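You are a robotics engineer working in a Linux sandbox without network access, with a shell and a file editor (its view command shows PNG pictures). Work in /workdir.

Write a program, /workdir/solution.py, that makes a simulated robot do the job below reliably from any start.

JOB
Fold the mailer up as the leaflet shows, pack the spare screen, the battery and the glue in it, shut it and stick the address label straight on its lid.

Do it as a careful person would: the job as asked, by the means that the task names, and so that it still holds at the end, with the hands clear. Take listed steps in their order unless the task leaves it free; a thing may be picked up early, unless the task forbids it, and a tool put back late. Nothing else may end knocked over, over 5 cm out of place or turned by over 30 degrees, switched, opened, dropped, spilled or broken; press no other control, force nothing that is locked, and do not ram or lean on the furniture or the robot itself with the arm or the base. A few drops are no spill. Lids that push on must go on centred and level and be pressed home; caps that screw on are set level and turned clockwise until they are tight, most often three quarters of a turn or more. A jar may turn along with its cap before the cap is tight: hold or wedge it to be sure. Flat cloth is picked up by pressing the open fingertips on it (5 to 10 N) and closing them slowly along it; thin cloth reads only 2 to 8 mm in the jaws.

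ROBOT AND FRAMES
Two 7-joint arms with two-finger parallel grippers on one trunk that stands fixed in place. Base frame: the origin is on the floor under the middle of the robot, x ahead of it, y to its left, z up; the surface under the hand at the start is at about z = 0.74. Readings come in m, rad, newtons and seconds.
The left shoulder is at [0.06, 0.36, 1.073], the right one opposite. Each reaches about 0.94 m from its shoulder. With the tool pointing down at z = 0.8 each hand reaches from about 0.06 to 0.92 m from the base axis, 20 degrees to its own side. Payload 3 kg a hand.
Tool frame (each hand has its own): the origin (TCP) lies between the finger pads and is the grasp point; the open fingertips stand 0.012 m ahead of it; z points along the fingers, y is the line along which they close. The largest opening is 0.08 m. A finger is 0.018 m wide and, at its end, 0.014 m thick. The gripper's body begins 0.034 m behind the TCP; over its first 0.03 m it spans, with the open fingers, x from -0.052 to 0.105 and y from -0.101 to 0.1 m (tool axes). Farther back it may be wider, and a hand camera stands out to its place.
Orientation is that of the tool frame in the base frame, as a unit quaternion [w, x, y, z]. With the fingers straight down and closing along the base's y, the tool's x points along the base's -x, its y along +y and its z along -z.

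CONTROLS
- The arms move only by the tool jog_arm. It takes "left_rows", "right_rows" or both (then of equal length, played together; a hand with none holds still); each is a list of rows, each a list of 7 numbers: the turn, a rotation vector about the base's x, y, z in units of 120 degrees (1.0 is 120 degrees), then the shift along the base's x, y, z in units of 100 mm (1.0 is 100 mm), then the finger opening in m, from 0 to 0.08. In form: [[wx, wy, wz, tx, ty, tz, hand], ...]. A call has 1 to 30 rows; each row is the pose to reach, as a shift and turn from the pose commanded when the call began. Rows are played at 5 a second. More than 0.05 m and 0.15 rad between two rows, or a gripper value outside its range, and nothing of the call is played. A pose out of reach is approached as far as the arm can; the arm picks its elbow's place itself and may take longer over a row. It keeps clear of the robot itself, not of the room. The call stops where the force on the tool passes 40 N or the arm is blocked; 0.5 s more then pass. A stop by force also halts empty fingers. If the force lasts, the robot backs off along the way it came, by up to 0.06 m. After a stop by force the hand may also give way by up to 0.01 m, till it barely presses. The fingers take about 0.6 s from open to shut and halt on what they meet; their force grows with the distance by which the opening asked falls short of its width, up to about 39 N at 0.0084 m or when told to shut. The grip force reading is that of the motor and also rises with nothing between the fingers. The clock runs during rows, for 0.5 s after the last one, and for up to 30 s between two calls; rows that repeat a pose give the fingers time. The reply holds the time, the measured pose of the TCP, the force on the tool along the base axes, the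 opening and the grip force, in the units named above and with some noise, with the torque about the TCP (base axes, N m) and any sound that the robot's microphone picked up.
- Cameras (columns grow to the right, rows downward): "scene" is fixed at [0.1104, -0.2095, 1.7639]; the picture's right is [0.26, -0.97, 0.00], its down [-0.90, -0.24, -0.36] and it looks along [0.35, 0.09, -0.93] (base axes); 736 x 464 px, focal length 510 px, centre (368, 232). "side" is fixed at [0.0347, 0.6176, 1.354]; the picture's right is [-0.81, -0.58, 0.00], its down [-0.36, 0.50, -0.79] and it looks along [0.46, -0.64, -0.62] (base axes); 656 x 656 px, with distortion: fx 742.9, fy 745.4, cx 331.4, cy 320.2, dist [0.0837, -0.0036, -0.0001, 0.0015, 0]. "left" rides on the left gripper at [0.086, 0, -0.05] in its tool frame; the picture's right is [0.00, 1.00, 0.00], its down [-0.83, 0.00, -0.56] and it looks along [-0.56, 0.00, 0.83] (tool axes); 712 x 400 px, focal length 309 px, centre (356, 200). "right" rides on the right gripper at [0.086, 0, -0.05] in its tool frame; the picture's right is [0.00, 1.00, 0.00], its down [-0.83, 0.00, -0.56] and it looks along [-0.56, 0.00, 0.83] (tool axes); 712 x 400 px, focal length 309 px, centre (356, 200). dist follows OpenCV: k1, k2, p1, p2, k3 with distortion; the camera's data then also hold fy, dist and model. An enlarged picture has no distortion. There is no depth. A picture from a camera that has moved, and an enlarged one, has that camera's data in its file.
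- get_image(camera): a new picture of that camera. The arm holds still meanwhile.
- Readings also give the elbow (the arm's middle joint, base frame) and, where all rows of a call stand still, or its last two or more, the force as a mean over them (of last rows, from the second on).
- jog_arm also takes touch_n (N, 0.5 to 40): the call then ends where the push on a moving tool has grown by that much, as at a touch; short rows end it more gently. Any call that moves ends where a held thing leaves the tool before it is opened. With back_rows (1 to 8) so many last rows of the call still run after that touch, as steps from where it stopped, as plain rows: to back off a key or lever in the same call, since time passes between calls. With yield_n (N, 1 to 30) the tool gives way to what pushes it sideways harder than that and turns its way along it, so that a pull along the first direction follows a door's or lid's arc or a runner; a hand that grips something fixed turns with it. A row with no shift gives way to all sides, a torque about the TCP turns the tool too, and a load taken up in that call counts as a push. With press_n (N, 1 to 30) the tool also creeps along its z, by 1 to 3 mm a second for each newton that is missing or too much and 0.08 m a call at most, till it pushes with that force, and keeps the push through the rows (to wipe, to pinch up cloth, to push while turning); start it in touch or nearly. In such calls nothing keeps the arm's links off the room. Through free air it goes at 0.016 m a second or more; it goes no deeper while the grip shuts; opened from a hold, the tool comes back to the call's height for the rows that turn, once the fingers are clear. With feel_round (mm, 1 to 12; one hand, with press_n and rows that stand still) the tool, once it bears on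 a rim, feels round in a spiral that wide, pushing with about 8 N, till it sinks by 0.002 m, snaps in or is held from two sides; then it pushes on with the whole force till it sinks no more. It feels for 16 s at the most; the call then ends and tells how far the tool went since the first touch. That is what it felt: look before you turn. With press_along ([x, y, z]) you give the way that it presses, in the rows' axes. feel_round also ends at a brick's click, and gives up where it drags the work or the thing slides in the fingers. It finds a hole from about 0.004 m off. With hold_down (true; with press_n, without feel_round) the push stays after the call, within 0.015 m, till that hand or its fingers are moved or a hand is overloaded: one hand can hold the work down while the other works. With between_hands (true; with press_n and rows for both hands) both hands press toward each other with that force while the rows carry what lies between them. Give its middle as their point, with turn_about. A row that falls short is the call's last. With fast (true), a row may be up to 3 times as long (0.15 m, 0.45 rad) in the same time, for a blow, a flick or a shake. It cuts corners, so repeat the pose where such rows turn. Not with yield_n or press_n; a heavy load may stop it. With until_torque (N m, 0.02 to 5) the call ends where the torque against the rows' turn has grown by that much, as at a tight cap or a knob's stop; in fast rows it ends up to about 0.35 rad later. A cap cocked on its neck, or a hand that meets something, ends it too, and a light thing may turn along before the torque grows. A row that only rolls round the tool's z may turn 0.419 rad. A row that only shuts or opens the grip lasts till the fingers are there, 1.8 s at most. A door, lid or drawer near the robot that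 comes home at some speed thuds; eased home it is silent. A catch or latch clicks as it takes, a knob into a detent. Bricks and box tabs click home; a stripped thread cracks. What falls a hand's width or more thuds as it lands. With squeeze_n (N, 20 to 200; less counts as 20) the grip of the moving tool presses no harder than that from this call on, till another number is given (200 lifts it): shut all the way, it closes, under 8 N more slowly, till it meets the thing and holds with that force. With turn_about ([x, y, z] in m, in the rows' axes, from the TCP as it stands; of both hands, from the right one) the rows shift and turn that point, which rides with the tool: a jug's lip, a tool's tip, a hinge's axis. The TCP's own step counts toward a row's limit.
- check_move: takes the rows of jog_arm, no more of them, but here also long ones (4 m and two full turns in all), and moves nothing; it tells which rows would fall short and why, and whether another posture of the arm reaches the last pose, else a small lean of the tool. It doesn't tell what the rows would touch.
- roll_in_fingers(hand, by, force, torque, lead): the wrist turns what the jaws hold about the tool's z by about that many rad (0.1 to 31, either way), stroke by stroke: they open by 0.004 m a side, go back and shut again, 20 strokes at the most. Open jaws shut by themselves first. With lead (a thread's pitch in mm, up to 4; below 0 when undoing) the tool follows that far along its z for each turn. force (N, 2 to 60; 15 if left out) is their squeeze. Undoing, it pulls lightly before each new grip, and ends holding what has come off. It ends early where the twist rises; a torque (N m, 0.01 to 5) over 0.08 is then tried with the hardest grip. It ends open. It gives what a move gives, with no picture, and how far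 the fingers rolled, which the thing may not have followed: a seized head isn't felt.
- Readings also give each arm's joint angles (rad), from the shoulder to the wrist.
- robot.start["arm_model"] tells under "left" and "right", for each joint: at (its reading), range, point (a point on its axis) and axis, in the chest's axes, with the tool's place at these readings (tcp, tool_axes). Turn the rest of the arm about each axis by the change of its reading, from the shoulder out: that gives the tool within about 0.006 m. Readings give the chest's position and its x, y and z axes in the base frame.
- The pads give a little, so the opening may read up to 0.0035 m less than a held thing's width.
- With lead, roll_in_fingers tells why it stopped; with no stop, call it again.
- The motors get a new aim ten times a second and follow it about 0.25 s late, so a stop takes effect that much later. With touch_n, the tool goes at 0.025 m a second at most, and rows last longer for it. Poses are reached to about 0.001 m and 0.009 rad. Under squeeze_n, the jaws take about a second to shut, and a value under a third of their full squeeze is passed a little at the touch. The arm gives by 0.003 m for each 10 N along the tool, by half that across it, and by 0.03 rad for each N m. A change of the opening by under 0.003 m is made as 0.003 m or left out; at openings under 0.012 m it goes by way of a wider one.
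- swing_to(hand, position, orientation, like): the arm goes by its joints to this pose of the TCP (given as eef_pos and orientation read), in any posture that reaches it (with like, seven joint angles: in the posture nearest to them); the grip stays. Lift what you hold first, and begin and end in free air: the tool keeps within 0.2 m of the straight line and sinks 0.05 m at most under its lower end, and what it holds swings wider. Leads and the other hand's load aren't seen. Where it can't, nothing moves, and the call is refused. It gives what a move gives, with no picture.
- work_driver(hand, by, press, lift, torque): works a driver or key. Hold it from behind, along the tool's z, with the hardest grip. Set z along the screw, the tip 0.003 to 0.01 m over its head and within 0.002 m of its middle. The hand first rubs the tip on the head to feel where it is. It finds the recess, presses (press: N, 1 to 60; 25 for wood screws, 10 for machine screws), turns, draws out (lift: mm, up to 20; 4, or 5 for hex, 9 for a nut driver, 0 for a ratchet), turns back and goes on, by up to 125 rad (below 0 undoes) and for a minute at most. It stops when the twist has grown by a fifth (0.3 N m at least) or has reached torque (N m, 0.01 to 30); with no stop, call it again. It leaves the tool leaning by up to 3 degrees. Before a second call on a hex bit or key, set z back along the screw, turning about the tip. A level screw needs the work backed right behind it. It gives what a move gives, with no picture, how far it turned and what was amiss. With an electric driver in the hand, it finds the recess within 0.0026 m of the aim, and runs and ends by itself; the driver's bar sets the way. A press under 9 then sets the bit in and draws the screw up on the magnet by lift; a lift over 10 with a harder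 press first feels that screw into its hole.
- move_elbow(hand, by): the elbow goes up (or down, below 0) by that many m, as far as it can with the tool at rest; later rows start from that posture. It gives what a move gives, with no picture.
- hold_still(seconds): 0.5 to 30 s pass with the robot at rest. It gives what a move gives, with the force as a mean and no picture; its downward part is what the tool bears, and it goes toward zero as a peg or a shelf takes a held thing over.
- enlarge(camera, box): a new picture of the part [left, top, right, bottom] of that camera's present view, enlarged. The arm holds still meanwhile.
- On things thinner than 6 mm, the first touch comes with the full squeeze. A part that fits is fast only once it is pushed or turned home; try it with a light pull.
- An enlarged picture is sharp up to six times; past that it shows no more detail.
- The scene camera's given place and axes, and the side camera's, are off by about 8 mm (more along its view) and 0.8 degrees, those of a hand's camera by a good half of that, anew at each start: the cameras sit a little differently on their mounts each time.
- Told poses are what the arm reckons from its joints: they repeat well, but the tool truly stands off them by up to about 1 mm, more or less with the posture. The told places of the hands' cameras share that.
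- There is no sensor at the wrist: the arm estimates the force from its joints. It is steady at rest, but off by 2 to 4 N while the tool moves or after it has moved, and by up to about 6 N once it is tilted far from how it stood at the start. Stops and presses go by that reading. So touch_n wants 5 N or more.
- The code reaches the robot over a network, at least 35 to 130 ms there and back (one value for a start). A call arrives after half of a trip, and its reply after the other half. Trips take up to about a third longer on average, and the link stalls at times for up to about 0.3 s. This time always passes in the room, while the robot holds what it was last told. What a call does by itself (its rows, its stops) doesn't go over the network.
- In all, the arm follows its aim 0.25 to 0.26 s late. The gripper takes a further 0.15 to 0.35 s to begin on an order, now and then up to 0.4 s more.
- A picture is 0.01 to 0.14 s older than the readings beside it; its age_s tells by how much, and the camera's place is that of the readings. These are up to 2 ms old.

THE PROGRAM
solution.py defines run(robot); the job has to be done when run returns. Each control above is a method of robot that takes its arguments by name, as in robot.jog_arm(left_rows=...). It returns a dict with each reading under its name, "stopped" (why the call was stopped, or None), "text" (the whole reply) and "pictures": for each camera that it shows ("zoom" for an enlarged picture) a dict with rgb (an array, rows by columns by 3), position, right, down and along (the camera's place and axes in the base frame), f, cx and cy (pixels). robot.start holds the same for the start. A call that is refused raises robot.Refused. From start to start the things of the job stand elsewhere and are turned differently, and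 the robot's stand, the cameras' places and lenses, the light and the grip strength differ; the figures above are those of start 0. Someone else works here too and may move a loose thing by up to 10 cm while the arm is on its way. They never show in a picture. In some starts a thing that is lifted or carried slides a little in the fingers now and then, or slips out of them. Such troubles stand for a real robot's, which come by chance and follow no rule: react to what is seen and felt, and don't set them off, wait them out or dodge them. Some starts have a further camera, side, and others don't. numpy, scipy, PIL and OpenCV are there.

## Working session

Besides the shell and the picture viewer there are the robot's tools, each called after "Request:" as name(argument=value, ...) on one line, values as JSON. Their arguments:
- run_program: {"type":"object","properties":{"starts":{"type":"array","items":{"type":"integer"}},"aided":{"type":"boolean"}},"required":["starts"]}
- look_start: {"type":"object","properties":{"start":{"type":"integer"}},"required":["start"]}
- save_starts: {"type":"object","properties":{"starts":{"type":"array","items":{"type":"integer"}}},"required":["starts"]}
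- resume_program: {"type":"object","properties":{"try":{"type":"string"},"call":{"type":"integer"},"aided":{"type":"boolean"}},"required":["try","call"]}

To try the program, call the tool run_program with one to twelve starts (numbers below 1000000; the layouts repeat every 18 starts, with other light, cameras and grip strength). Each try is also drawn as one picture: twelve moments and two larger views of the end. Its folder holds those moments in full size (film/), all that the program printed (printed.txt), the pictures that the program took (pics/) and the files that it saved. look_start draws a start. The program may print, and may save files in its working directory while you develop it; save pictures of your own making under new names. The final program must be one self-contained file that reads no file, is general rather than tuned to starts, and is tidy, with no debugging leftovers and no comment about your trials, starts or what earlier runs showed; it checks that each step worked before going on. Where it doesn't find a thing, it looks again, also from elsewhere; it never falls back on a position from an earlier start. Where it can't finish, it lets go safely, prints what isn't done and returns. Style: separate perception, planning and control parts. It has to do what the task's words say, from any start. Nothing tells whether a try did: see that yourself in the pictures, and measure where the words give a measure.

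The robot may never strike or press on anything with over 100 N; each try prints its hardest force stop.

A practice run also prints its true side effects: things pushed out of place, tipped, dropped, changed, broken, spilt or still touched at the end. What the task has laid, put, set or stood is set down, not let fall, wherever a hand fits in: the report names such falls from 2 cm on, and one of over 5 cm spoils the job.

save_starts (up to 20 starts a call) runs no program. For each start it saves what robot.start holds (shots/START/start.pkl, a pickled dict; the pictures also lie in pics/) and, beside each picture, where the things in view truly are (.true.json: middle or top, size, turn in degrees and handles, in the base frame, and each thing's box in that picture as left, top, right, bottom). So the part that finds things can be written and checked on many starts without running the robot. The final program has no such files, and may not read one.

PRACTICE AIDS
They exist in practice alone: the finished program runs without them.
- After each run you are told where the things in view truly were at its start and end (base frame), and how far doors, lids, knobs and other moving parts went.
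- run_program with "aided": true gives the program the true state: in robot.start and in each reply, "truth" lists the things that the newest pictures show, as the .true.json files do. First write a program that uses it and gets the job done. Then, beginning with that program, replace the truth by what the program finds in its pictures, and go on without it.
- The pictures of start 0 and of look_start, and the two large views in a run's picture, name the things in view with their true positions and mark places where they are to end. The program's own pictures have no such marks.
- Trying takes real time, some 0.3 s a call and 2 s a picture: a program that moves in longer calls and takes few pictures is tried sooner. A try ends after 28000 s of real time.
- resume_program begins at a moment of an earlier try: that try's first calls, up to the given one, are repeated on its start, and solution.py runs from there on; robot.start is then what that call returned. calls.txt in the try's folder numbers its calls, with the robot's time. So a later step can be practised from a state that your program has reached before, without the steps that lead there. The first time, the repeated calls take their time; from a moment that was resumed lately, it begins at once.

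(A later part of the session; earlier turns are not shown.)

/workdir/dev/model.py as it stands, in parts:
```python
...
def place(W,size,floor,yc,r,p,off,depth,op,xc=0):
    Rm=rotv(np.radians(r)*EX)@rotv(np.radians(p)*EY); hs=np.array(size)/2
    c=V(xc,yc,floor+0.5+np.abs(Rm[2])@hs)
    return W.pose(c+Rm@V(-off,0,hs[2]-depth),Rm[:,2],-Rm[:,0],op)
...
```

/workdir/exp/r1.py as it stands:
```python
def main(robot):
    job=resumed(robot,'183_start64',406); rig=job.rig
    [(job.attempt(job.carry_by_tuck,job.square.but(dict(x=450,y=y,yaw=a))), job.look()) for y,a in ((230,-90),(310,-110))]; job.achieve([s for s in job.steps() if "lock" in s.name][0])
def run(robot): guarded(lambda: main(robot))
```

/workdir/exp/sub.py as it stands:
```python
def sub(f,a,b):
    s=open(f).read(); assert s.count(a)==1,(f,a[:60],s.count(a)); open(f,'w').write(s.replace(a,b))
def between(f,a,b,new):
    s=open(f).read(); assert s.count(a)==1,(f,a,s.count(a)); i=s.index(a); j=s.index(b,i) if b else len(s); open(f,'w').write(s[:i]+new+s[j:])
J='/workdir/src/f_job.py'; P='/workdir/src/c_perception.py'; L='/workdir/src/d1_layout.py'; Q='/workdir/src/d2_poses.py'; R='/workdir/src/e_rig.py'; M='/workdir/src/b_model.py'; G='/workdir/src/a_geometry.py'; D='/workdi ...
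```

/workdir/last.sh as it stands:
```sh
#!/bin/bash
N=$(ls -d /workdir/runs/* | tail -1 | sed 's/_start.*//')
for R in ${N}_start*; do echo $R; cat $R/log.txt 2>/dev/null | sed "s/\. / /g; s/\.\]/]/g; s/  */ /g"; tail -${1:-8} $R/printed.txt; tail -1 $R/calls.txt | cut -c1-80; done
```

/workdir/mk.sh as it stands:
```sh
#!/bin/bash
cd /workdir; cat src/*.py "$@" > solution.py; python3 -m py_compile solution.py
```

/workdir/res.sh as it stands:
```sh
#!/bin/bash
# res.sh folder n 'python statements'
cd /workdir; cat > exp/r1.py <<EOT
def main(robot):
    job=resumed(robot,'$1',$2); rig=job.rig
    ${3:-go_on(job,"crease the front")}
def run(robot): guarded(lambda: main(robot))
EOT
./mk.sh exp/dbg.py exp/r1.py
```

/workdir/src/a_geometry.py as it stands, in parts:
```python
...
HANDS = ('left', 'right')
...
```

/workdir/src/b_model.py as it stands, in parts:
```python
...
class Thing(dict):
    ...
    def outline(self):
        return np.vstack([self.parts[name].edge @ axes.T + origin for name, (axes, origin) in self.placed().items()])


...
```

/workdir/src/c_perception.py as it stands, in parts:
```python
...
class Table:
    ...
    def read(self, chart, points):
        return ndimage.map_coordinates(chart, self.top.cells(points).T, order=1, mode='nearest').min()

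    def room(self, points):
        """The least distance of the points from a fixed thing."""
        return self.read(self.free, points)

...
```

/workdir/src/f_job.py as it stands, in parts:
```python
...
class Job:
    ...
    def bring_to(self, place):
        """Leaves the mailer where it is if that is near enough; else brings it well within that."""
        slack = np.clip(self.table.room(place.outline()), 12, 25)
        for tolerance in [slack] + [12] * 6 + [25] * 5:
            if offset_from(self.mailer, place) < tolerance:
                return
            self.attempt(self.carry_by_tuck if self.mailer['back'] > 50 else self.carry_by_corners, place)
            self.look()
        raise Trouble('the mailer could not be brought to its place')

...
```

Request:
run_program(starts=[63,64,65,68,72,73], aided=true)

```text
start 63: the program ran to its end; ended at 1381 s after 692 calls; force stops 0; side effects: none; picture: runs/197_start63/film.png
truly, at the start (base frame, m): mailer middle [0.473, -0.015, 0.741], turned 127.0 degrees; spare screen middle [0.601, 0.174, 0.748], turned -12.0 degrees; mailer inside top [0.47, -0.018, 0.743], turned 127.0 degrees; battery middle [0.47, 0.315, 0.748], turned 137.0 degrees; glue middle [0.648, 0.372, 0.749], turned -92.0 degrees; address label middle [0.606, -0.382, 0.815], turned -84.0 degrees; mailer left inner wall middle [0.59, -0.168, 0.741], turned to -0.0 degrees (shut 90.0, open 0.0); mailer left wall top middle [0.569, -0.14, 0.741], turned to -0.0 degrees (shut 90.0, open 0.0); mailer left back ear middle [0.474, -0.149, 0.741], turned to 0.0 degrees (shut 90.0, open 0.0); mailer left outer wall middle [0.547, -0.112, 0.741], turned to -0.0 degrees (shut 90.0, open 0.0); mailer left lid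 wing middle [0.407, -0.193, 0.741], turned to 0.0 degrees (shut 90.0, open 0.0); mailer left front ear middle [0.601, -0.051, 0.741], turned to -0.0 degrees (shut 90.0, open 0.0); label feeder middle [0.646, -0.378, 0.777], turned -84.0 degrees; mailer back wall middle [0.408, -0.065, 0.741], turned to -0.0 degrees (shut 90.0, open 0.0); mailer lid middle [0.345, -0.113, 0.741], turned to -0.0 degrees (shut 90.0, open 0.0); mailer front wall middle [0.538, 0.034, 0.741], turned to 0.0 degrees (shut 90.0, open 0.0)
truly, at the end (base frame, m): mailer middle [0.466, 0.021, 0.741], turned -89.0 degrees; spare screen middle [0.468, 0.024, 0.751], turned -89.0 degrees; mailer inside top [0.47, 0.021, 0.743], turned -89.0 degrees; battery middle [0.469, 0.021, 0.767], turned 90.0 degrees; address label middle [0.465, 0.023, 0.806], turned -91.0 degrees; mailer left wall top middle [0.465, 0.106, 0.807], turned to 88.9 degrees (shut 90.0, open 0.0); mailer right wall top middle [0.466, -0.064, 0.807], turned to 90.0 degrees (shut 90.0, open 0.0); mailer left outer wall middle [0.465, 0.109, 0.774], turned to 89.6 degrees (shut 90.0, open 0.0); mailer left lid wing middle [0.467, 0.098, 0.781], turned to 90.5 degrees (shut 90.0, open 0.0); mailer left inner wall middle [0.465, 0.102, 0.775], turned to 90.5 degrees (shut 90.0, open 0.0); mailer left front ear middle [0.437, 0.106, 0.773], turned to 89.4 degrees (shut 90.0, open 0.0); mailer left back ear middle [0.492, 0.106, 0.772], turned to 89.4 degrees (shut 90.0, open 0.0); mailer right outer wall middle [0.467, -0.068, 0.774], turned to 89.6 degrees (shut 90.0, open 0.0); mailer right lid wing middle [0.468, -0.057, 0.781], turned to 89.1 degrees (shut 90.0, open 0.0); mailer right front ear middle [0.439, -0.065, 0.773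], turned to 89.4 degrees (shut 90.0, open 0.0); mailer right inner wall middle [0.466, -0.061, 0.775], turned to 89.4 degrees (shut 90.0, open 0.0)
truly, parts that move: mailer left inner wall turns from 90 (shut) to 0 (open) degrees: -0 at the start, -0 to 141.1 on the way, 90.5 at the end; mailer left wall top turns from 90 (shut) to 0 (open) degrees: -0 at the start, -0.6 to 91.7 on the way, 88.9 at the end; mailer left back ear turns from 90 (shut) to 0 (open) degrees: 0 at the start, -36.8 to 151.2 on the way, 89.4 at the end; mailer left outer wall turns from 90 (shut) to 0 (open) degrees: -0 at the start, -0.1 to 90.5 on the way, 89.6 at the end; mailer left lid wing turns from 90 (shut) to 0 (open) degrees: 0 at the start, 0 to 152.1 on the way, 90.5 at the end; mailer left front ear turns from 90 (shut) to 0 (open) degrees: -0 at the start, -53.9 to 151.4 on the way, 89.4 at the end; mailer back wall turns from 90 (shut) to 0 (open) degrees: -0 at the start, -0 to 150.3 on the way, 91.2 at the end; mailer lid turns from 90 (shut) to 0 (open) degrees: -0 at the start, -104.6 to 91.5 on the way, 91.5 at the end
The mailer is folded, packed, shut and labelled.

start 64: the program ran to its end; ended at 1535 s after 752 calls; force stops 1, the hardest at 40 N; side effects: none; picture: runs/197_start64/film.png
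truly, at the start (base frame, m): mailer middle [0.455, 0.001, 0.741], turned -151.0 degrees; spare screen middle [0.39, 0.249, 0.748], turned -26.0 degrees; mailer inside top [0.457, -0.002, 0.743], turned -151.0 degrees; battery middle [0.448, 0.439, 0.748], turned 153.0 degrees; glue middle [0.692, 0.268, 0.749], turned -177.0 degrees; address label middle [0.389, -0.336, 0.815], turned -65.0 degrees; mailer left lid wing middle [0.621, -0.092, 0.741], turned to 0.0 degrees (shut 90.0, open 0.0); mailer lid middle [0.533, -0.14, 0.741], turned to -0.0 degrees (shut 90.0, open 0.0); mailer tuck flap middle [0.569, -0.207, 0.741], turned to -0.0 degrees (shut 90.0, open 0.0); mailer leaflet middle [0.84, -0.047, 0.873], turned -86.0 degrees; mailer left back ear middle [0.587, -0.018, 0.741], turned to 0.0 degrees (shut 90.0, open 0.0); mailer back wall middle [0.495, -0.07, 0.741], turned to -0.0 degrees (shut 90.0, open 0.0); mailer right lid wing middle [0.444, -0.188, 0.741], turned to 0.0 degrees (shut 90.0, open 0.0); mailer left outer wall middle [0.562, 0.059, 0.741], turned to -0.0 degrees (shut 90.0, open 0.0); mailer right back ear middle [0.4, -0.12, 0.741], turned to 0.0 degrees (shut 90.0, open 0.0); mailer left wall top middle [0.593, 0.077, 0.741], turned to -0.0 degrees (shut 90.0, open 0.0)
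truly, at the end (base frame, m): mailer middle [0.472, 0.133, 0.741], turned -91.0 degrees; spare screen middle [0.474, 0.135, 0.751], turned -91.0 degrees; mailer inside top [0.476, 0.133, 0.743], turned -91.0 degrees; battery middle [0.474, 0.133, 0.767], turned 89.0 degrees; glue middle [0.474, 0.132, 0.784], turned 89.0 degrees; address label middle [0.471, 0.133, 0.806], turned -92.0 degrees; mailer left wall top middle [0.474, 0.218, 0.807], turned to 89.7 degrees (shut 90.0, open 0.0); mailer left lid wing middle [0.476, 0.21, 0.781], turned to 89.2 degrees (shut 90.0, open 0.0); label feeder middle [0.426, -0.319, 0.777], turned -65.0 degrees; mailer lid middle [0.472, 0.133, 0.804], turned to 91.5 degrees (shut 90.0, open 0.0); mailer left outer wall middle [0.474, 0.222, 0.774], turned to 89.6 degrees (shut 90.0, open 0.0); mailer left inner wall middle [0.474, 0.214, 0.775], turned to 89.7 degrees (shut 90.0, open 0.0); mailer left front ear middle [0.446, 0.219, 0.773], turned to 89.4 degrees (shut 90.0, open 0.0); mailer left back ear middle [0.501, 0.218, 0.772], turned to 89.4 degrees (shut 90.0, open 0.0); mailer front wall middle [0.423, 0.134, 0.774], turned to 89.2 degrees (shut 90.0, open 0.0); mailer tuck flap middle [0.426, 0.134, 0.773], turned to 88.1 degrees (shut 90.0, open 0.0)
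truly, parts that move: mailer left lid wing turns from 90 (shut) to 0 (open) degrees: 0 at the start, 0 to 150 on the way, 89.2 at the end; mailer lid turns from 90 (shut) to 0 (open) degrees: -0 at the start, -105.4 to 91.5 on the way, 91.5 at the end; mailer tuck flap turns from 90 (shut) to 0 (open) degrees: -0 at the start, -0 to 113 on the way, 88.1 at the end; mailer left back ear turns from 90 (shut) to 0 (open) degrees: 0 at the start, -36.8 to 150.7 on the way, 89.4 at the end; mailer back wall turns from 90 (shut) to 0 (open) degrees: -0 at the start, -0.1 to 150.3 on the way, 91.2 at the end; mailer right lid wing turns from 90 (shut) to 0 (open) degrees: 0 at the start, 0 to 152.1 on the way, 89.2 at the end; mailer left outer wall turns from 90 (shut) to 0 (open) degrees: -0 at the start, -0.2 to 90.5 on the way, 89.6 at the end; mailer right back ear turns from 90 (shut) to 0 (open) degrees: 0 at the start, -36.8 to 135.2 on the way, 89.4 at the end
Drawing back, as a move was cut short: stopped in row 2 (right hand): the force on the tool passed its limit at 40 N
The mailer is folded, packed, shut and labelled.

start 65: the program ran to its end; ended at 1309 s after 644 calls; force stops 0; side effects: none; picture: runs/197_start65/film.png
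truly, at the start (base frame, m): mailer middle [0.534, 0.073, 0.741], turned -117.0 degrees; spare screen middle [0.478, 0.383, 0.748], turned -152.0 degrees; mailer inside top [0.537, 0.071, 0.743], turned -117.0 degrees; battery middle [0.749, 0.369, 0.748], turned -127.0 degrees; glue middle [0.65, 0.398, 0.749], turned -78.0 degrees; address label middle [0.608, -0.403, 0.815], turned -68.0 degrees; mailer right wall top middle [0.464, -0.067, 0.741], turned to -0.0 degrees (shut 90.0, open 0.0); mailer right outer wall middle [0.48, -0.035, 0.741], turned to -0.0 degrees (shut 90.0, open 0.0); mailer right inner wall middle [0.448, -0.098, 0.741], turned to -0.0 degrees (shut 90.0, open 0.0); mailer right back ear middle [0.558, -0.058, 0.741], turned to 0.0 degrees (shut 90.0, open 0.0); mailer right front ear middle [0.415, 0.014, 0.741], turned to -0.0 degrees (shut 90.0, open 0.0); mailer right lid wing middle [0.633, -0.089, 0.741], turned to 0.0 degrees (shut 90.0, open 0.0); mailer back wall middle [0.607, 0.036, 0.741], turned to -0.0 degrees (shut 90.0, open 0.0); mailer left front ear middle [0.51, 0.204, 0.741], turned to -0.0 degrees (shut 90.0, open 0.0); mailer front wall middle [0.461, 0.109, 0.741], turned to 0.0 degrees (shut 90.0, open 0.0); mailer lid middle [0.678, 0.001, 0.741], turned to -0.0 degrees (shut 90.0, open 0.0)
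truly, at the end (base frame, m): mailer middle [0.483, 0.031, 0.741], turned -89.0 degrees; spare screen middle [0.484, 0.034, 0.751], turned -90.0 degrees; mailer inside top [0.487, 0.031, 0.743], turned -89.0 degrees; battery middle [0.485, 0.031, 0.767], turned -89.0 degrees; glue middle [0.485, 0.03, 0.784], turned -89.0 degrees; address label middle [0.484, 0.033, 0.806], turned -90.0 degrees; mailer left wall top middle [0.482, 0.116, 0.807], turned to 89.0 degrees (shut 90.0, open 0.0); mailer left lid wing middle [0.484, 0.107, 0.781], turned to 91.2 degrees (shut 90.0, open 0.0); mailer left outer wall middle [0.482, 0.119, 0.774], turned to 89.6 degrees (shut 90.0, open 0.0); mailer left front ear middle [0.454, 0.116, 0.773], turned to 89.4 degrees (shut 90.0, open 0.0); mailer left inner wall middle [0.482, 0.112, 0.775], turned to 90.4 degrees (shut 90.0, open 0.0); mailer left back ear middle [0.509, 0.116, 0.772], turned to 89.4 degrees (shut 90.0, open 0.0); mailer right wall top middle [0.484, -0.054, 0.806], turned to 91.3 degrees (shut 90.0, open 0.0); mailer lid middle [0.484, 0.031, 0.804], turned to 91.5 degrees (shut 90.0, open 0.0); mailer right outer wall middle [0.484, -0.058, 0.774], turned to 89.6 degrees (shut 90.0, open 0.0); mailer right lid wing middle [0.486, -0.047, 0.781], turned to 89.2 degrees (shut 90.0, open 0.0)
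truly, parts that move: mailer right wall top turns from 90 (shut) to 0 (open) degrees: -0 at the start, -0.8 to 93.8 on the way, 91.3 at the end; mailer right outer wall turns from 90 (shut) to 0 (open) degrees: -0 at the start, -0.1 to 90.5 on the way, 89.6 at the end; mailer right inner wall turns from 90 (shut) to 0 (open) degrees: -0 at the start, -0 to 140.5 on the way, 88.1 at the end; mailer right back ear turns from 90 (shut) to 0 (open) degrees: 0 at the start, -32.4 to 149.6 on the way, 89.4 at the end; mailer right front ear turns from 90 (shut) to 0 (open) degrees: -0 at the start, -46.1 to 155.9 on the way, 89.4 at the end; mailer right lid wing turns from 90 (shut) to 0 (open) degrees: 0 at the start, 0 to 150 on the way, 89.2 at the end; mailer back wall turns from 90 (shut) to 0 (open) degrees: -0 at the start, -0 to 149.3 on the way, 91 at the end; mailer left front ear turns from 90 (shut) to 0 (open) degrees: -0 at the start, -55.1 to 149.3 on the way, 89.4 at the end
The mailer is folded, packed, shut and labelled.

start 68: the program ran to its end; ended at 1310 s after 621 calls; force stops 0; side effects: none; picture: runs/197_start68/film.png
truly, at the start (base frame, m): mailer middle [0.449, 0.106, 0.741], turned -86.0 degrees; spare screen middle [0.583, 0.398, 0.748], turned -55.0 degrees; mailer inside top [0.453, 0.106, 0.743], turned -86.0 degrees; battery middle [0.48, 0.523, 0.748], turned -6.0 degrees; glue middle [0.7, 0.265, 0.749], turned -145.0 degrees; address label middle [0.588, -0.326, 0.815], turned -82.0 degrees; mailer right back ear middle [0.536, 0.005, 0.741], turned to 0.0 degrees (shut 90.0, open 0.0); mailer right wall top middle [0.46, -0.051, 0.741], turned to -0.0 degrees (shut 90.0, open 0.0); mailer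 right outer wall middle [0.457, -0.015, 0.741], turned to -0.0 degrees (shut 90.0, open 0.0); mailer right inner wall middle [0.463, -0.086, 0.741], turned to -0.0 degrees (shut 90.0, open 0.0); mailer left inner wall middle [0.435, 0.297, 0.741], turned to -0.0 degrees (shut 90.0, open 0.0); mailer right lid wing middle [0.616, 0.017, 0.741], turned to 0.0 degrees (shut 90.0, open 0.0); mailer left wall top middle [0.437, 0.262, 0.741], turned to -0.0 degrees (shut 90.0, open 0.0); mailer left outer wall middle [0.44, 0.226, 0.741], turned to -0.0 degrees (shut 90.0, open 0.0); mailer right front ear middle [0.377, -0.006, 0.741], turned to -0.0 degrees (shut 90.0, open 0.0); mailer back wall middle [0.53, 0.112, 0.741], turned to -0.0 degrees (shut 90.0, open 0.0)
truly, at the end (base frame, m): mailer middle [0.485, 0.054, 0.741], turned -90.0 degrees; spare screen middle [0.485, 0.055, 0.751], turned -90.0 degrees; mailer inside top [0.489, 0.054, 0.743], turned -90.0 degrees; battery middle [0.486, 0.053, 0.767], turned -90.0 degrees; glue middle [0.486, 0.052, 0.784], turned -90.0 degrees; address label middle [0.486, 0.056, 0.806], turned -90.0 degrees; mailer left wall top middle [0.485, 0.139, 0.807], turned to 89.5 degrees (shut 90.0, open 0.0); mailer left lid wing middle [0.487, 0.131, 0.781], turned to 90.6 degrees (shut 90.0, open 0.0); mailer left outer wall middle [0.485, 0.143, 0.774], turned to 89.6 degrees (shut 90.0, open 0.0); mailer left front ear middle [0.457, 0.139, 0.773], turned to 89.4 degrees (shut 90.0, open 0.0); mailer left inner wall middle [0.485, 0.135, 0.775], turned to 89.9 degrees (shut 90.0, open 0.0); mailer left back ear middle [0.512, 0.139, 0.772], turned to 89.4 degrees (shut 90.0, open 0.0); mailer lid middle [0.485, 0.054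, 0.804], turned to 91.5 degrees (shut 90.0, open 0.0); label feeder middle [0.628, -0.321, 0.777], turned -82.0 degrees; mailer right wall top middle [0.485, -0.031, 0.806], turned to 90.9 degrees (shut 90.0, open 0.0); mailer front wall middle [0.435, 0.054, 0.774], turned to 89.2 degrees (shut 90.0, open 0.0)
truly, parts that move: mailer right back ear turns from 90 (shut) to 0 (open) degrees: 0 at the start, -37.6 to 147.3 on the way, 89.4 at the end; mailer right wall top turns from 90 (shut) to 0 (open) degrees: -0 at the start, -1 to 93 on the way, 90.9 at the end; mailer right outer wall turns from 90 (shut) to 0 (open) degrees: -0 at the start, -0.1 to 90.5 on the way, 89.6 at the end; mailer right inner wall turns from 90 (shut) to 0 (open) degrees: -0 at the start, -0 to 140.8 on the way, 88.5 at the end; mailer left inner wall turns from 90 (shut) to 0 (open) degrees: -0 at the start, -0 to 140.5 on the way, 89.9 at the end; mailer right lid wing turns from 90 (shut) to 0 (open) degrees: 0 at the start, 0 to 149.7 on the way, 89.1 at the end; mailer left wall top turns from 90 (shut) to 0 (open) degrees: -0 at the start, -0.5 to 92.2 on the way, 89.5 at the end; mailer left outer wall turns from 90 (shut) to 0 (open) degrees: -0 at the start, -0.3 to 90.5 on the way, 89.6 at the end
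The mailer is folded, packed, shut and labelled.

start 72: the program ran to its end; ended at 1356 s after 651 calls; force stops 0; side effects: none; picture: runs/197_start72/film.png
truly, at the start (base frame, m): mailer middle [0.383, -0.259, 0.741], turned -79.0 degrees; spare screen middle [0.617, 0.084, 0.748], turned 152.0 degrees; mailer inside top [0.387, -0.258, 0.743], turned -79.0 degrees; battery middle [0.369, 0.312, 0.748], turned -76.0 degrees; glue middle [0.512, 0.228, 0.749], turned -170.0 degrees; address label middle [0.559, -0.475, 0.815], turned -72.0 degrees; mailer right lid wing middle [0.56, -0.328, 0.741], turned to 0.0 degrees (shut 90.0, open 0.0); mailer right back ear middle [0.481, -0.348, 0.741], turned to 0.0 degrees (shut 90.0, open 0.0); mailer lid middle [0.541, -0.229, 0.741], turned to -0.0 degrees (shut 90.0, open 0.0); label feeder middle [0.598, -0.463, 0.777], turned -72.0 degrees; mailer back wall middle [0.463, -0.244, 0.741], turned to -0.0 degrees (shut 90.0, open 0.0); mailer tuck flap middle [0.616, -0.214, 0.741], turned to -0.0 degrees (shut 90.0, open 0.0); mailer right outer wall middle [0.406, -0.378, 0.741], turned to -0.0 degrees (shut 90.0, open 0.0); mailer right wall top middle [0.412, -0.413, 0.741], turned to -0.0 degrees (shut 90.0, open 0.0); mailer right inner wall middle [0.419, -0.447, 0.741], turned to -0.0 degrees (shut 90.0, open 0.0); mailer left lid wing middle [0.522, -0.13, 0.741], turned to 0.0 degrees (shut 90.0, open 0.0)
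truly, at the end (base frame, m): mailer middle [0.476, 0.022, 0.741], turned -88.0 degrees; spare screen middle [0.476, 0.023, 0.751], turned 90.0 degrees; mailer inside top [0.48, 0.022, 0.743], turned -88.0 degrees; battery middle [0.478, 0.019, 0.767], turned -88.0 degrees; glue middle [0.477, 0.019, 0.784], turned 92.0 degrees; address label middle [0.474, 0.021, 0.806], turned -89.0 degrees; mailer left wall top middle [0.473, 0.107, 0.807], turned to 89.8 degrees (shut 90.0, open 0.0); mailer right wall top middle [0.478, -0.063, 0.807], turned to 90.2 degrees (shut 90.0, open 0.0); mailer left lid wing middle [0.475, 0.099, 0.781], turned to 89.1 degrees (shut 90.0, open 0.0); mailer left outer wall middle [0.473, 0.11, 0.774], turned to 89.6 degrees (shut 90.0, open 0.0); mailer left front ear middle [0.445, 0.106, 0.773], turned to 89.4 degrees (shut 90.0, open 0.0); mailer left inner wall middle [0.473, 0.103, 0.775], turned to 89.6 degrees (shut 90.0, open 0.0); mailer left back ear middle [0.5, 0.108, 0.772], turned to 89.4 degrees (shut 90.0, open 0.0); mailer right outer wall middle [0.479, -0.067, 0.774], turned to 89.6 degrees (shut 90.0, open 0.0); mailer right lid wing middle [0.48, -0.055, 0.781], turned to 89.8 degrees (shut 90.0, open 0.0); mailer right front ear middle [0.45, -0.064, 0.773], turned to 89.4 degrees (shut 90.0, open 0.0)
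truly, parts that move: mailer right lid wing turns from 90 (shut) to 0 (open) degrees: 0 at the start, 0 to 152.8 on the way, 89.8 at the end; mailer right back ear turns from 90 (shut) to 0 (open) degrees: 0 at the start, -34.9 to 148.7 on the way, 89.4 at the end; mailer lid turns from 90 (shut) to 0 (open) degrees: -0 at the start, -105.2 to 91.5 on the way, 91.5 at the end; mailer back wall turns from 90 (shut) to 0 (open) degrees: -0 at the start, -0 to 149.8 on the way, 91.2 at the end; mailer tuck flap turns from 90 (shut) to 0 (open) degrees: -0 at the start, -0 to 112.7 on the way, 88.1 at the end; mailer right outer wall turns from 90 (shut) to 0 (open) degrees: -0 at the start, -0.1 to 90.5 on the way, 89.6 at the end; mailer right wall top turns from 90 (shut) to 0 (open) degrees: -0 at the start, -1 to 92.8 on the way, 90.2 at the end; mailer right inner wall turns from 90 (shut) to 0 (open) degrees: -0 at the start, -0 to 140.5 on the way, 89.1 at the end
The mailer is folded, packed, shut and labelled.

start 73: the program ran to its end; ended at 1375 s after 656 calls; force stops 0; side effects: none; picture: runs/197_start73/film.png
truly, at the start (base frame, m): mailer middle [0.484, -0.069, 0.741], turned -106.0 degrees; spare screen middle [0.687, 0.115, 0.748], turned 41.0 degrees; mailer inside top [0.488, -0.07, 0.743], turned -106.0 degrees; battery middle [0.476, 0.242, 0.748], turned 47.0 degrees; glue middle [0.771, 0.227, 0.749], turned 178.0 degrees; address label middle [0.508, -0.504, 0.815], turned -70.0 degrees; mailer left inner wall middle [0.538, 0.115, 0.741], turned to -0.0 degrees (shut 90.0, open 0.0); mailer right lid wing middle [0.61, -0.211, 0.741], turned to 0.0 degrees (shut 90.0, open 0.0); mailer left wall top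 middle [0.529, 0.081, 0.741], turned to -0.0 degrees (shut 90.0, open 0.0); mailer right back ear middle [0.531, -0.194, 0.741], turned to 0.0 degrees (shut 90.0, open 0.0); mailer lid middle [0.639, -0.115, 0.741], turned to -0.0 degrees (shut 90.0, open 0.0); mailer tuck flap middle [0.712, -0.137, 0.741], turned to -0.0 degrees (shut 90.0, open 0.0); mailer left outer wall middle [0.518, 0.047, 0.741], turned to -0.0 degrees (shut 90.0, open 0.0); mailer back wall middle [0.562, -0.092, 0.741], turned to -0.0 degrees (shut 90.0, open 0.0); mailer left front ear middle [0.437, 0.055, 0.741], turned to -0.0 degrees (shut 90.0, open 0.0); mailer right outer wall middle [0.45, -0.185, 0.741], turned to -0.0 degrees (shut 90.0, open 0.0)
truly, at the end (base frame, m): mailer middle [0.486, 0.022, 0.741], turned -90.0 degrees; spare screen middle [0.487, 0.027, 0.751], turned 89.0 degrees; mailer inside top [0.49, 0.022, 0.743], turned -90.0 degrees; battery middle [0.487, 0.023, 0.767], turned 90.0 degrees; glue middle [0.489, 0.021, 0.784], turned 90.0 degrees; address label middle [0.485, 0.023, 0.806], turned -90.0 degrees; mailer left wall top middle [0.487, 0.107, 0.807], turned to 88.9 degrees (shut 90.0, open 0.0); mailer right wall top middle [0.486, -0.063, 0.807], turned to 90.3 degrees (shut 90.0, open 0.0); mailer left lid wing middle [0.489, 0.099, 0.781], turned to 89.2 degrees (shut 90.0, open 0.0); mailer left outer wall middle [0.487, 0.11, 0.774], turned to 89.6 degrees (shut 90.0, open 0.0); mailer left front ear middle [0.459, 0.107, 0.773], turned to 89.4 degrees (shut 90.0, open 0.0); mailer left inner wall middle [0.487, 0.103, 0.775], turned to 90.4 degrees (shut 90.0, open 0.0); mailer left back ear middle [0.514, 0.107, 0.772], turned to 89.4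 degrees (shut 90.0, open 0.0); mailer right outer wall middle [0.486, -0.067, 0.774], turned to 89.6 degrees (shut 90.0, open 0.0); mailer right lid wing middle [0.488, -0.055, 0.781], turned to 89.6 degrees (shut 90.0, open 0.0); mailer right front ear middle [0.458, -0.063, 0.773], turned to 89.4 degrees (shut 90.0, open 0.0)
truly, parts that move: mailer left inner wall turns from 90 (shut) to 0 (open) degrees: -0 at the start, -0 to 140.5 on the way, 90.4 at the end; mailer right lid wing turns from 90 (shut) to 0 (open) degrees: 0 at the start, 0 to 151.1 on the way, 89.6 at the end; mailer left wall top turns from 90 (shut) to 0 (open) degrees: -0 at the start, -0.6 to 91.9 on the way, 88.9 at the end; mailer right back ear turns from 90 (shut) to 0 (open) degrees: 0 at the start, -38.5 to 149.4 on the way, 89.4 at the end; mailer lid turns from 90 (shut) to 0 (open) degrees: -0 at the start, -103.7 to 91.5 on the way, 91.5 at the end; mailer tuck flap turns from 90 (shut) to 0 (open) degrees: -0 at the start, -0.1 to 114.5 on the way, 88.1 at the end; mailer left outer wall turns from 90 (shut) to 0 (open) degrees: -0 at the start, -0.3 to 90.5 on the way, 89.6 at the end; mailer back wall turns from 90 (shut) to 0 (open) degrees: -0 at the start, -0 to 150.7 on the way, 91.1 at the end
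The mailer is folded, packed, shut and labelled.
```

```bash
cd /workdir; python3 exp/brief2.py | cut -c1-220 | head -90
```

```text
== 197_start63 {#216 look 540,123,-1 s0.95 err 1,-1,-0 B=92(90) LID=-1(3) Lbe=-21(-18) Rbe=-20(-18) |F21 gap(9, 'blade/l7#208') lim(0.12, 'rq7#198')}; rim 83/96; AGAIN carry_by_tuck@525 | 2 laid [-3.  0.] -1.7 | The mail
== 197_start64 AGAIN carry_by_corners@172; AGAIN carry_by_tuck@482; [STOP671 row 2 (right): passed its limit at 40 N]; withdraw#671; AGAIN stick_label@683; AGAIN peel_label@683 | 3 laid [-1. -0.] -1.0 | The mailer is fol
== 197_start65  | 2 laid [-3.  2.] -0.4 | The mailer is folded, packed, shut and labelled.
== 197_start68  | 2 laid [-2.  2.] -0.3 | The mailer is folded, packed, shut and labelled.
== 197_start72 rim 83/96; rim 81/98 | 3 laid [ 3. -1.] 0.3 | The mailer is folded, packed, shut and labelled.
== 197_start73  | 2 laid [-1. -1.] 0.6 | The mailer is folded, packed, shut and labelled.
```

```bash
cd /workdir; grep -A8 "shut_lid" runs/197_start64/log.txt | cut -c1-220; sed -n 662,674p runs/197_start64/calls.txt | tr '\n' ';'; echo; grep " in " runs/197_start63/log.txt | tail -2 | cut -c1-200; grep -B3 -A3 "carry_by_tuck" runs/197_start63/log.txt | tail -8 | cut -c1-200
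```

```text
#631 shut_lid
#654 look 470,131,-91 s0.91 err -1,-3,-0 LID=86(92) T=90(88) Rfe=96(90) Rwing=94(89) |F8
#654 stick_label
#654 peel_label
  #671 STOP stopped in row 2 (right hand): the force on the tool passed its limit at 40 N (the readings are from after the stop); the commande
#671 withdraw
#683 look 470,132,-91 s0.92 err -1,-2,-0 LID=86(92) Rfe=96(90) Rwing=94(89) |F5
#683 stick_label
#683 peel_label
662 1379.2 s swing_to;663 1380.0 s swing_to;664 1382.5 s swing_to;665 1383.7 s jog_arm;666 1385.7 s jog_arm;667 1386.7 s jog_arm;668 1387.8 s jog_arm;669 1388.8 s jog_arm;670 1390.3 s jog_arm;671 1391.3 s jog_arm;672 1393.2 s jog_arm;673 1395.8 s jog_arm;674 1397.9 s jog_arm;
#574 look 470,21,-90 s0.77 err 2,-0,0 Rfe=96(89) Rwing=94(89) |F3 in 0.15,0.56,0.07
#607 look 470,20,-90 s0.77 err 2,-1,0 Rfe=96(89) |F3 in 0.12,0.11,0.77
--
#492 look 488,16,-89 s0.93 err 2,-1,-0 LID=-66(-65) Rfe=96(89) Rbe=95(89) Rwing=94(89) |F21 in 0.00,0.00,0.00
#492 pack spare screen
#525 look 490,17,-90 s0.76 err 2,-0,-0 Rfe=96(89) Rbe=95(89) Rwing=94(89) |F3 in 0.64,0.00,0.09
#525 carry_by_tuck
#541 look 471,20,-90 s0.76 err 2,-1,0 Rfe=96(89) Rbe=95(89) Rwing=94(89) |F3 in 0.64,0.00,0.10
#541 pack battery
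#574 look 470,21,-90 s0.77 err 2,-0,0 Rfe=96(89) Rwing=94(89) |F3 in 0.15,0.56,0.07
```

```bash
cd /workdir; python3 - <<'E'
exec(open('/workdir/exp/sub.py').read())
sub(J,"""        slack = np.clip(self.table.room(place.outline()), 12, 25)
""","""        slack = 25 if all(map(self.locked, HANDS)) else np.clip(self.table.room(place.outline()), 12, 25)
""")
E
./res.sh 197_start64 654 'label_traced(job); job.peel_label()'
```

```text
(no output)
```

Request:
resume_program(try="197_start64", call=654, aided=true)

```text
start 64: the program ran to its end; ended at 1400 s after 20 calls; force stops 2, the hardest at 40 N; side effects: order label is still touched; picture: runs/198_start64/film.png
truly, at the start (base frame, m): mailer middle [0.455, 0.001, 0.741], turned -151.0 degrees; spare screen middle [0.39, 0.249, 0.748], turned -26.0 degrees; mailer inside top [0.457, -0.002, 0.743], turned -151.0 degrees; battery middle [0.448, 0.439, 0.748], turned 153.0 degrees; glue middle [0.692, 0.268, 0.749], turned -177.0 degrees; address label middle [0.389, -0.336, 0.815], turned -65.0 degrees; mailer left lid wing middle [0.621, -0.092, 0.741], turned to 0.0 degrees (shut 90.0, open 0.0); mailer lid middle [0.533, -0.14, 0.741], turned to -0.0 degrees (shut 90.0, open 0.0); mailer tuck flap middle [0.569, -0.207, 0.741], turned to -0.0 degrees (shut 90.0, open 0.0); mailer leaflet middle [0.84, -0.047, 0.873], turned -86.0 degrees; mailer left back ear middle [0.587, -0.018, 0.741], turned to 0.0 degrees (shut 90.0, open 0.0); mailer back wall middle [0.495, -0.07, 0.741], turned to -0.0 degrees (shut 90.0, open 0.0); mailer right lid wing middle [0.444, -0.188, 0.741], turned to 0.0 degrees (shut 90.0, open 0.0); mailer left outer wall middle [0.562, 0.059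, 0.741], turned to -0.0 degrees (shut 90.0, open 0.0); mailer right back ear middle [0.4, -0.12, 0.741], turned to 0.0 degrees (shut 90.0, open 0.0); mailer left wall top middle [0.593, 0.077, 0.741], turned to -0.0 degrees (shut 90.0, open 0.0)
truly, at the end (base frame, m): mailer middle [0.518, 0.136, 0.79], turned -86.0 degrees; spare screen middle [0.472, 0.135, 0.748], turned -86.0 degrees; mailer inside top [0.519, 0.136, 0.787], turned -86.0 degrees; battery middle [0.47, 0.133, 0.764], turned 91.0 degrees; glue middle [0.47, 0.13, 0.781], turned 89.0 degrees; address label middle [0.426, -0.325, 0.955], turned -66.0 degrees; label feeder middle [0.426, -0.319, 0.777], turned -65.0 degrees; mailer left front ear middle [0.543, 0.223, 0.818], turned to 89.3 degrees (shut 90.0, open 0.0); mailer front wall middle [0.55, 0.138, 0.84], turned to 90.3 degrees (shut 90.0, open 0.0); mailer left outer wall middle [0.535, 0.248, 0.791], turned to 48.8 degrees (shut 90.0, open 0.0); mailer left wall top middle [0.562, 0.271, 0.791], turned to 37.3 degrees (shut 90.0, open 0.0); mailer left inner wall middle [0.579, 0.243, 0.791], turned to 72.0 degrees (shut 90.0, open 0.0); mailer left back ear middle [0.544, 0.224, 0.763], turned to 87.6 degrees (shut 90.0, open 0.0); mailer right front ear middle [0.554, 0.054, 0.818], turned to 90.7 degrees (shut 90.0, open 0.0); mailer back wall middle [0.551, 0.138, 0.741], turned to 89.6 degrees (shut 90.0, open 0.0); mailer left lid wing middle [0.623, 0.244, 0.745], turned to 0.4 degrees (shut 90.0, open 0.0)
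truly, parts that move: mailer left lid wing turns from 90 (shut) to 0 (open) degrees: 0 at the start, 0 to 0.4 on the way, 0.4 at the end; mailer lid turns from 90 (shut) to 0 (open) degrees: -0 at the start, -0.1 to 14.7 on the way, 4.4 at the end; mailer tuck flap turns from 90 (shut) to 0 (open) degrees: -0 at the start, -0 to 32.9 on the way, 11.6 at the end; mailer left back ear turns from 90 (shut) to 0 (open) degrees: 0 at the start, -36.8 to 149.7 on the way, 87.6 at the end; mailer back wall turns from 90 (shut) to 0 (open) degrees: -0 at the start, -0.1 to 150.3 on the way, 89.6 at the end; mailer right lid wing turns from 90 (shut) to 0 (open) degrees: 0 at the start, 0 to 0.7 on the way, 0.7 at the end; mailer left outer wall turns from 90 (shut) to 0 (open) degrees: -0 at the start, -0.2 to 90.5 on the way, 48.8 at the end; mailer right back ear turns from 90 (shut) to 0 (open) degrees: 0 at the start, -36.8 to 139.9 on the way, 85.5 at the end
```

```bash
cd /workdir; ./last.sh 3 | cut -c1-200 | tail -15
```

```text
/workdir/runs/198_start64
#655 peel_label
#656 l[-585 255 450]o80.0F[-2 -0 -2] r[-37 10 450]o79.8F[1 2 0] label [-1.0, 2.9, 75.0] y1 t0 
#659 r[ 81 -37 231]o79.8F[ 1 1 -2] label [-1.0, 2.9, 75.0] y1 t0 
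#661 l[-585 254 450]o80.0F[-1 -2 -2] r[ 81 -38 281]o79.8F[ 2 -0 1] label [-1.1, 1.7, 75.0] y1 t0 
#666 r[ 26 -7 240]o39.8F[ 0 2 -1] label [-1.1, 1.7, 75.0] y1 t0 
#667 r[ -0 -24 71]o39.8F[2 3 0] label [-1.1, 1.7, 75.0] y1 t0 
#668 r[ 0 -23 79]o33.8F[ 2 0 -2] label [-1.1, 1.7, 75.0] y1 t0 
#669 r[ 0 -25 84]o26.8F[ 3 -1 -0] label [-1.1, 1.7, 78.0] y1 t0 
#670 r[ 0 -24 88]o18.7F[ 4 0 -1] label [-1.6, 3.1, 82.0] y1 t0 
#671 r[ 0 -23 90]o11.8F[ 3 -1 1] label [-0.8, 4.9, 84.0] y1 t0 
#672 r[ -0 -26 88]o0.4F[3 1 5] label [-1.7, 5.3, 85.0] y-0 t0 
#673 r[ -1 15 150]o0.4F[3 1 1] label [-2.1, 36.2, 125.0] y-0 t50 
#674 r[ 6 19 240]o0.4F[0 2 1] label [4.0, 40.0, 215.0] y-0 t50 
674 1400.4 s jog_arm
```

```bash
cd /workdir; ./mk.sh exp/dbg.py; cat exp/brief2.py
```

```text
import sys,re,glob,os,collections
N=sys.argv[1] if len(sys.argv)>1 else os.path.basename(sorted(glob.glob('/workdir/runs/*'))[-1])[:3]
for R in sorted(glob.glob(f'/workdir/runs/{N}_start*')):
    out=[]; cnt=collections.Counter(); last=0
    for l in open(R+'/log.txt'):
        l=l.strip(); m=re.match(r'#(\d+) (\w+)(.*)',l)
        if m and m[2]=='look':
            F=int(re.search(r'\|F(\d+)',l)[1]); e=re.search(r'err (\S+)',l); s=float(re.search(r' s(\d\.\d+)',l)[1]); g=re.search(r'gap\((-?\d+)',l); last=m[1]
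            if F>36 or (g and int(g[1])<10) or 'tilt' in l or s<0.66 or (e and max(abs(int(v)) for v in e[1].split(','))>3) or any(abs(int(a)-int(b))>20 for a,b in re.findall(r'=(-?\d+)\((-?\d+)\)',l)): out.append('{'+l+'}')
        elif m and m[2]=='STOP':
            if 'left the tool' not in l and 'changed by as' not in l: out.append('[STOP'+m[1]+re.sub(r'stopped in |the force on the tool | hand','',m[3])[:40]+']')
        elif m and m[2]=='withdraw': out.append('withdraw#'+m[1])
        elif m and m[2] not in('heard','fold','press_wall_down','raise_sides','set_down','set_aside'):
            k=m[2]+m[3]; cnt[k]+=1
            if cnt[k]>(4 if 'corners' in k else 1): out.append(f'AGAIN {k}@{last}')
        elif l.startswith('rim') and int(l[4:].split('/')[0])<84: out.append(l)
        elif l.startswith('laid'): laid=l; cnt['laid']+=1
        elif l.startswith('located') and int(re.search(r'moved (\d+)',l)[1])>30: out.append(l.split(' err')[0][8:])
        elif 'out of reach' in l: out.append(l[:90])
    print('==',os.path.basename(R),'; '.join(out),'|',cnt['laid'],laid if cnt['laid'] else '','|',open(R+"/printed.txt").read().strip().split("\n")[-1][:60])
```

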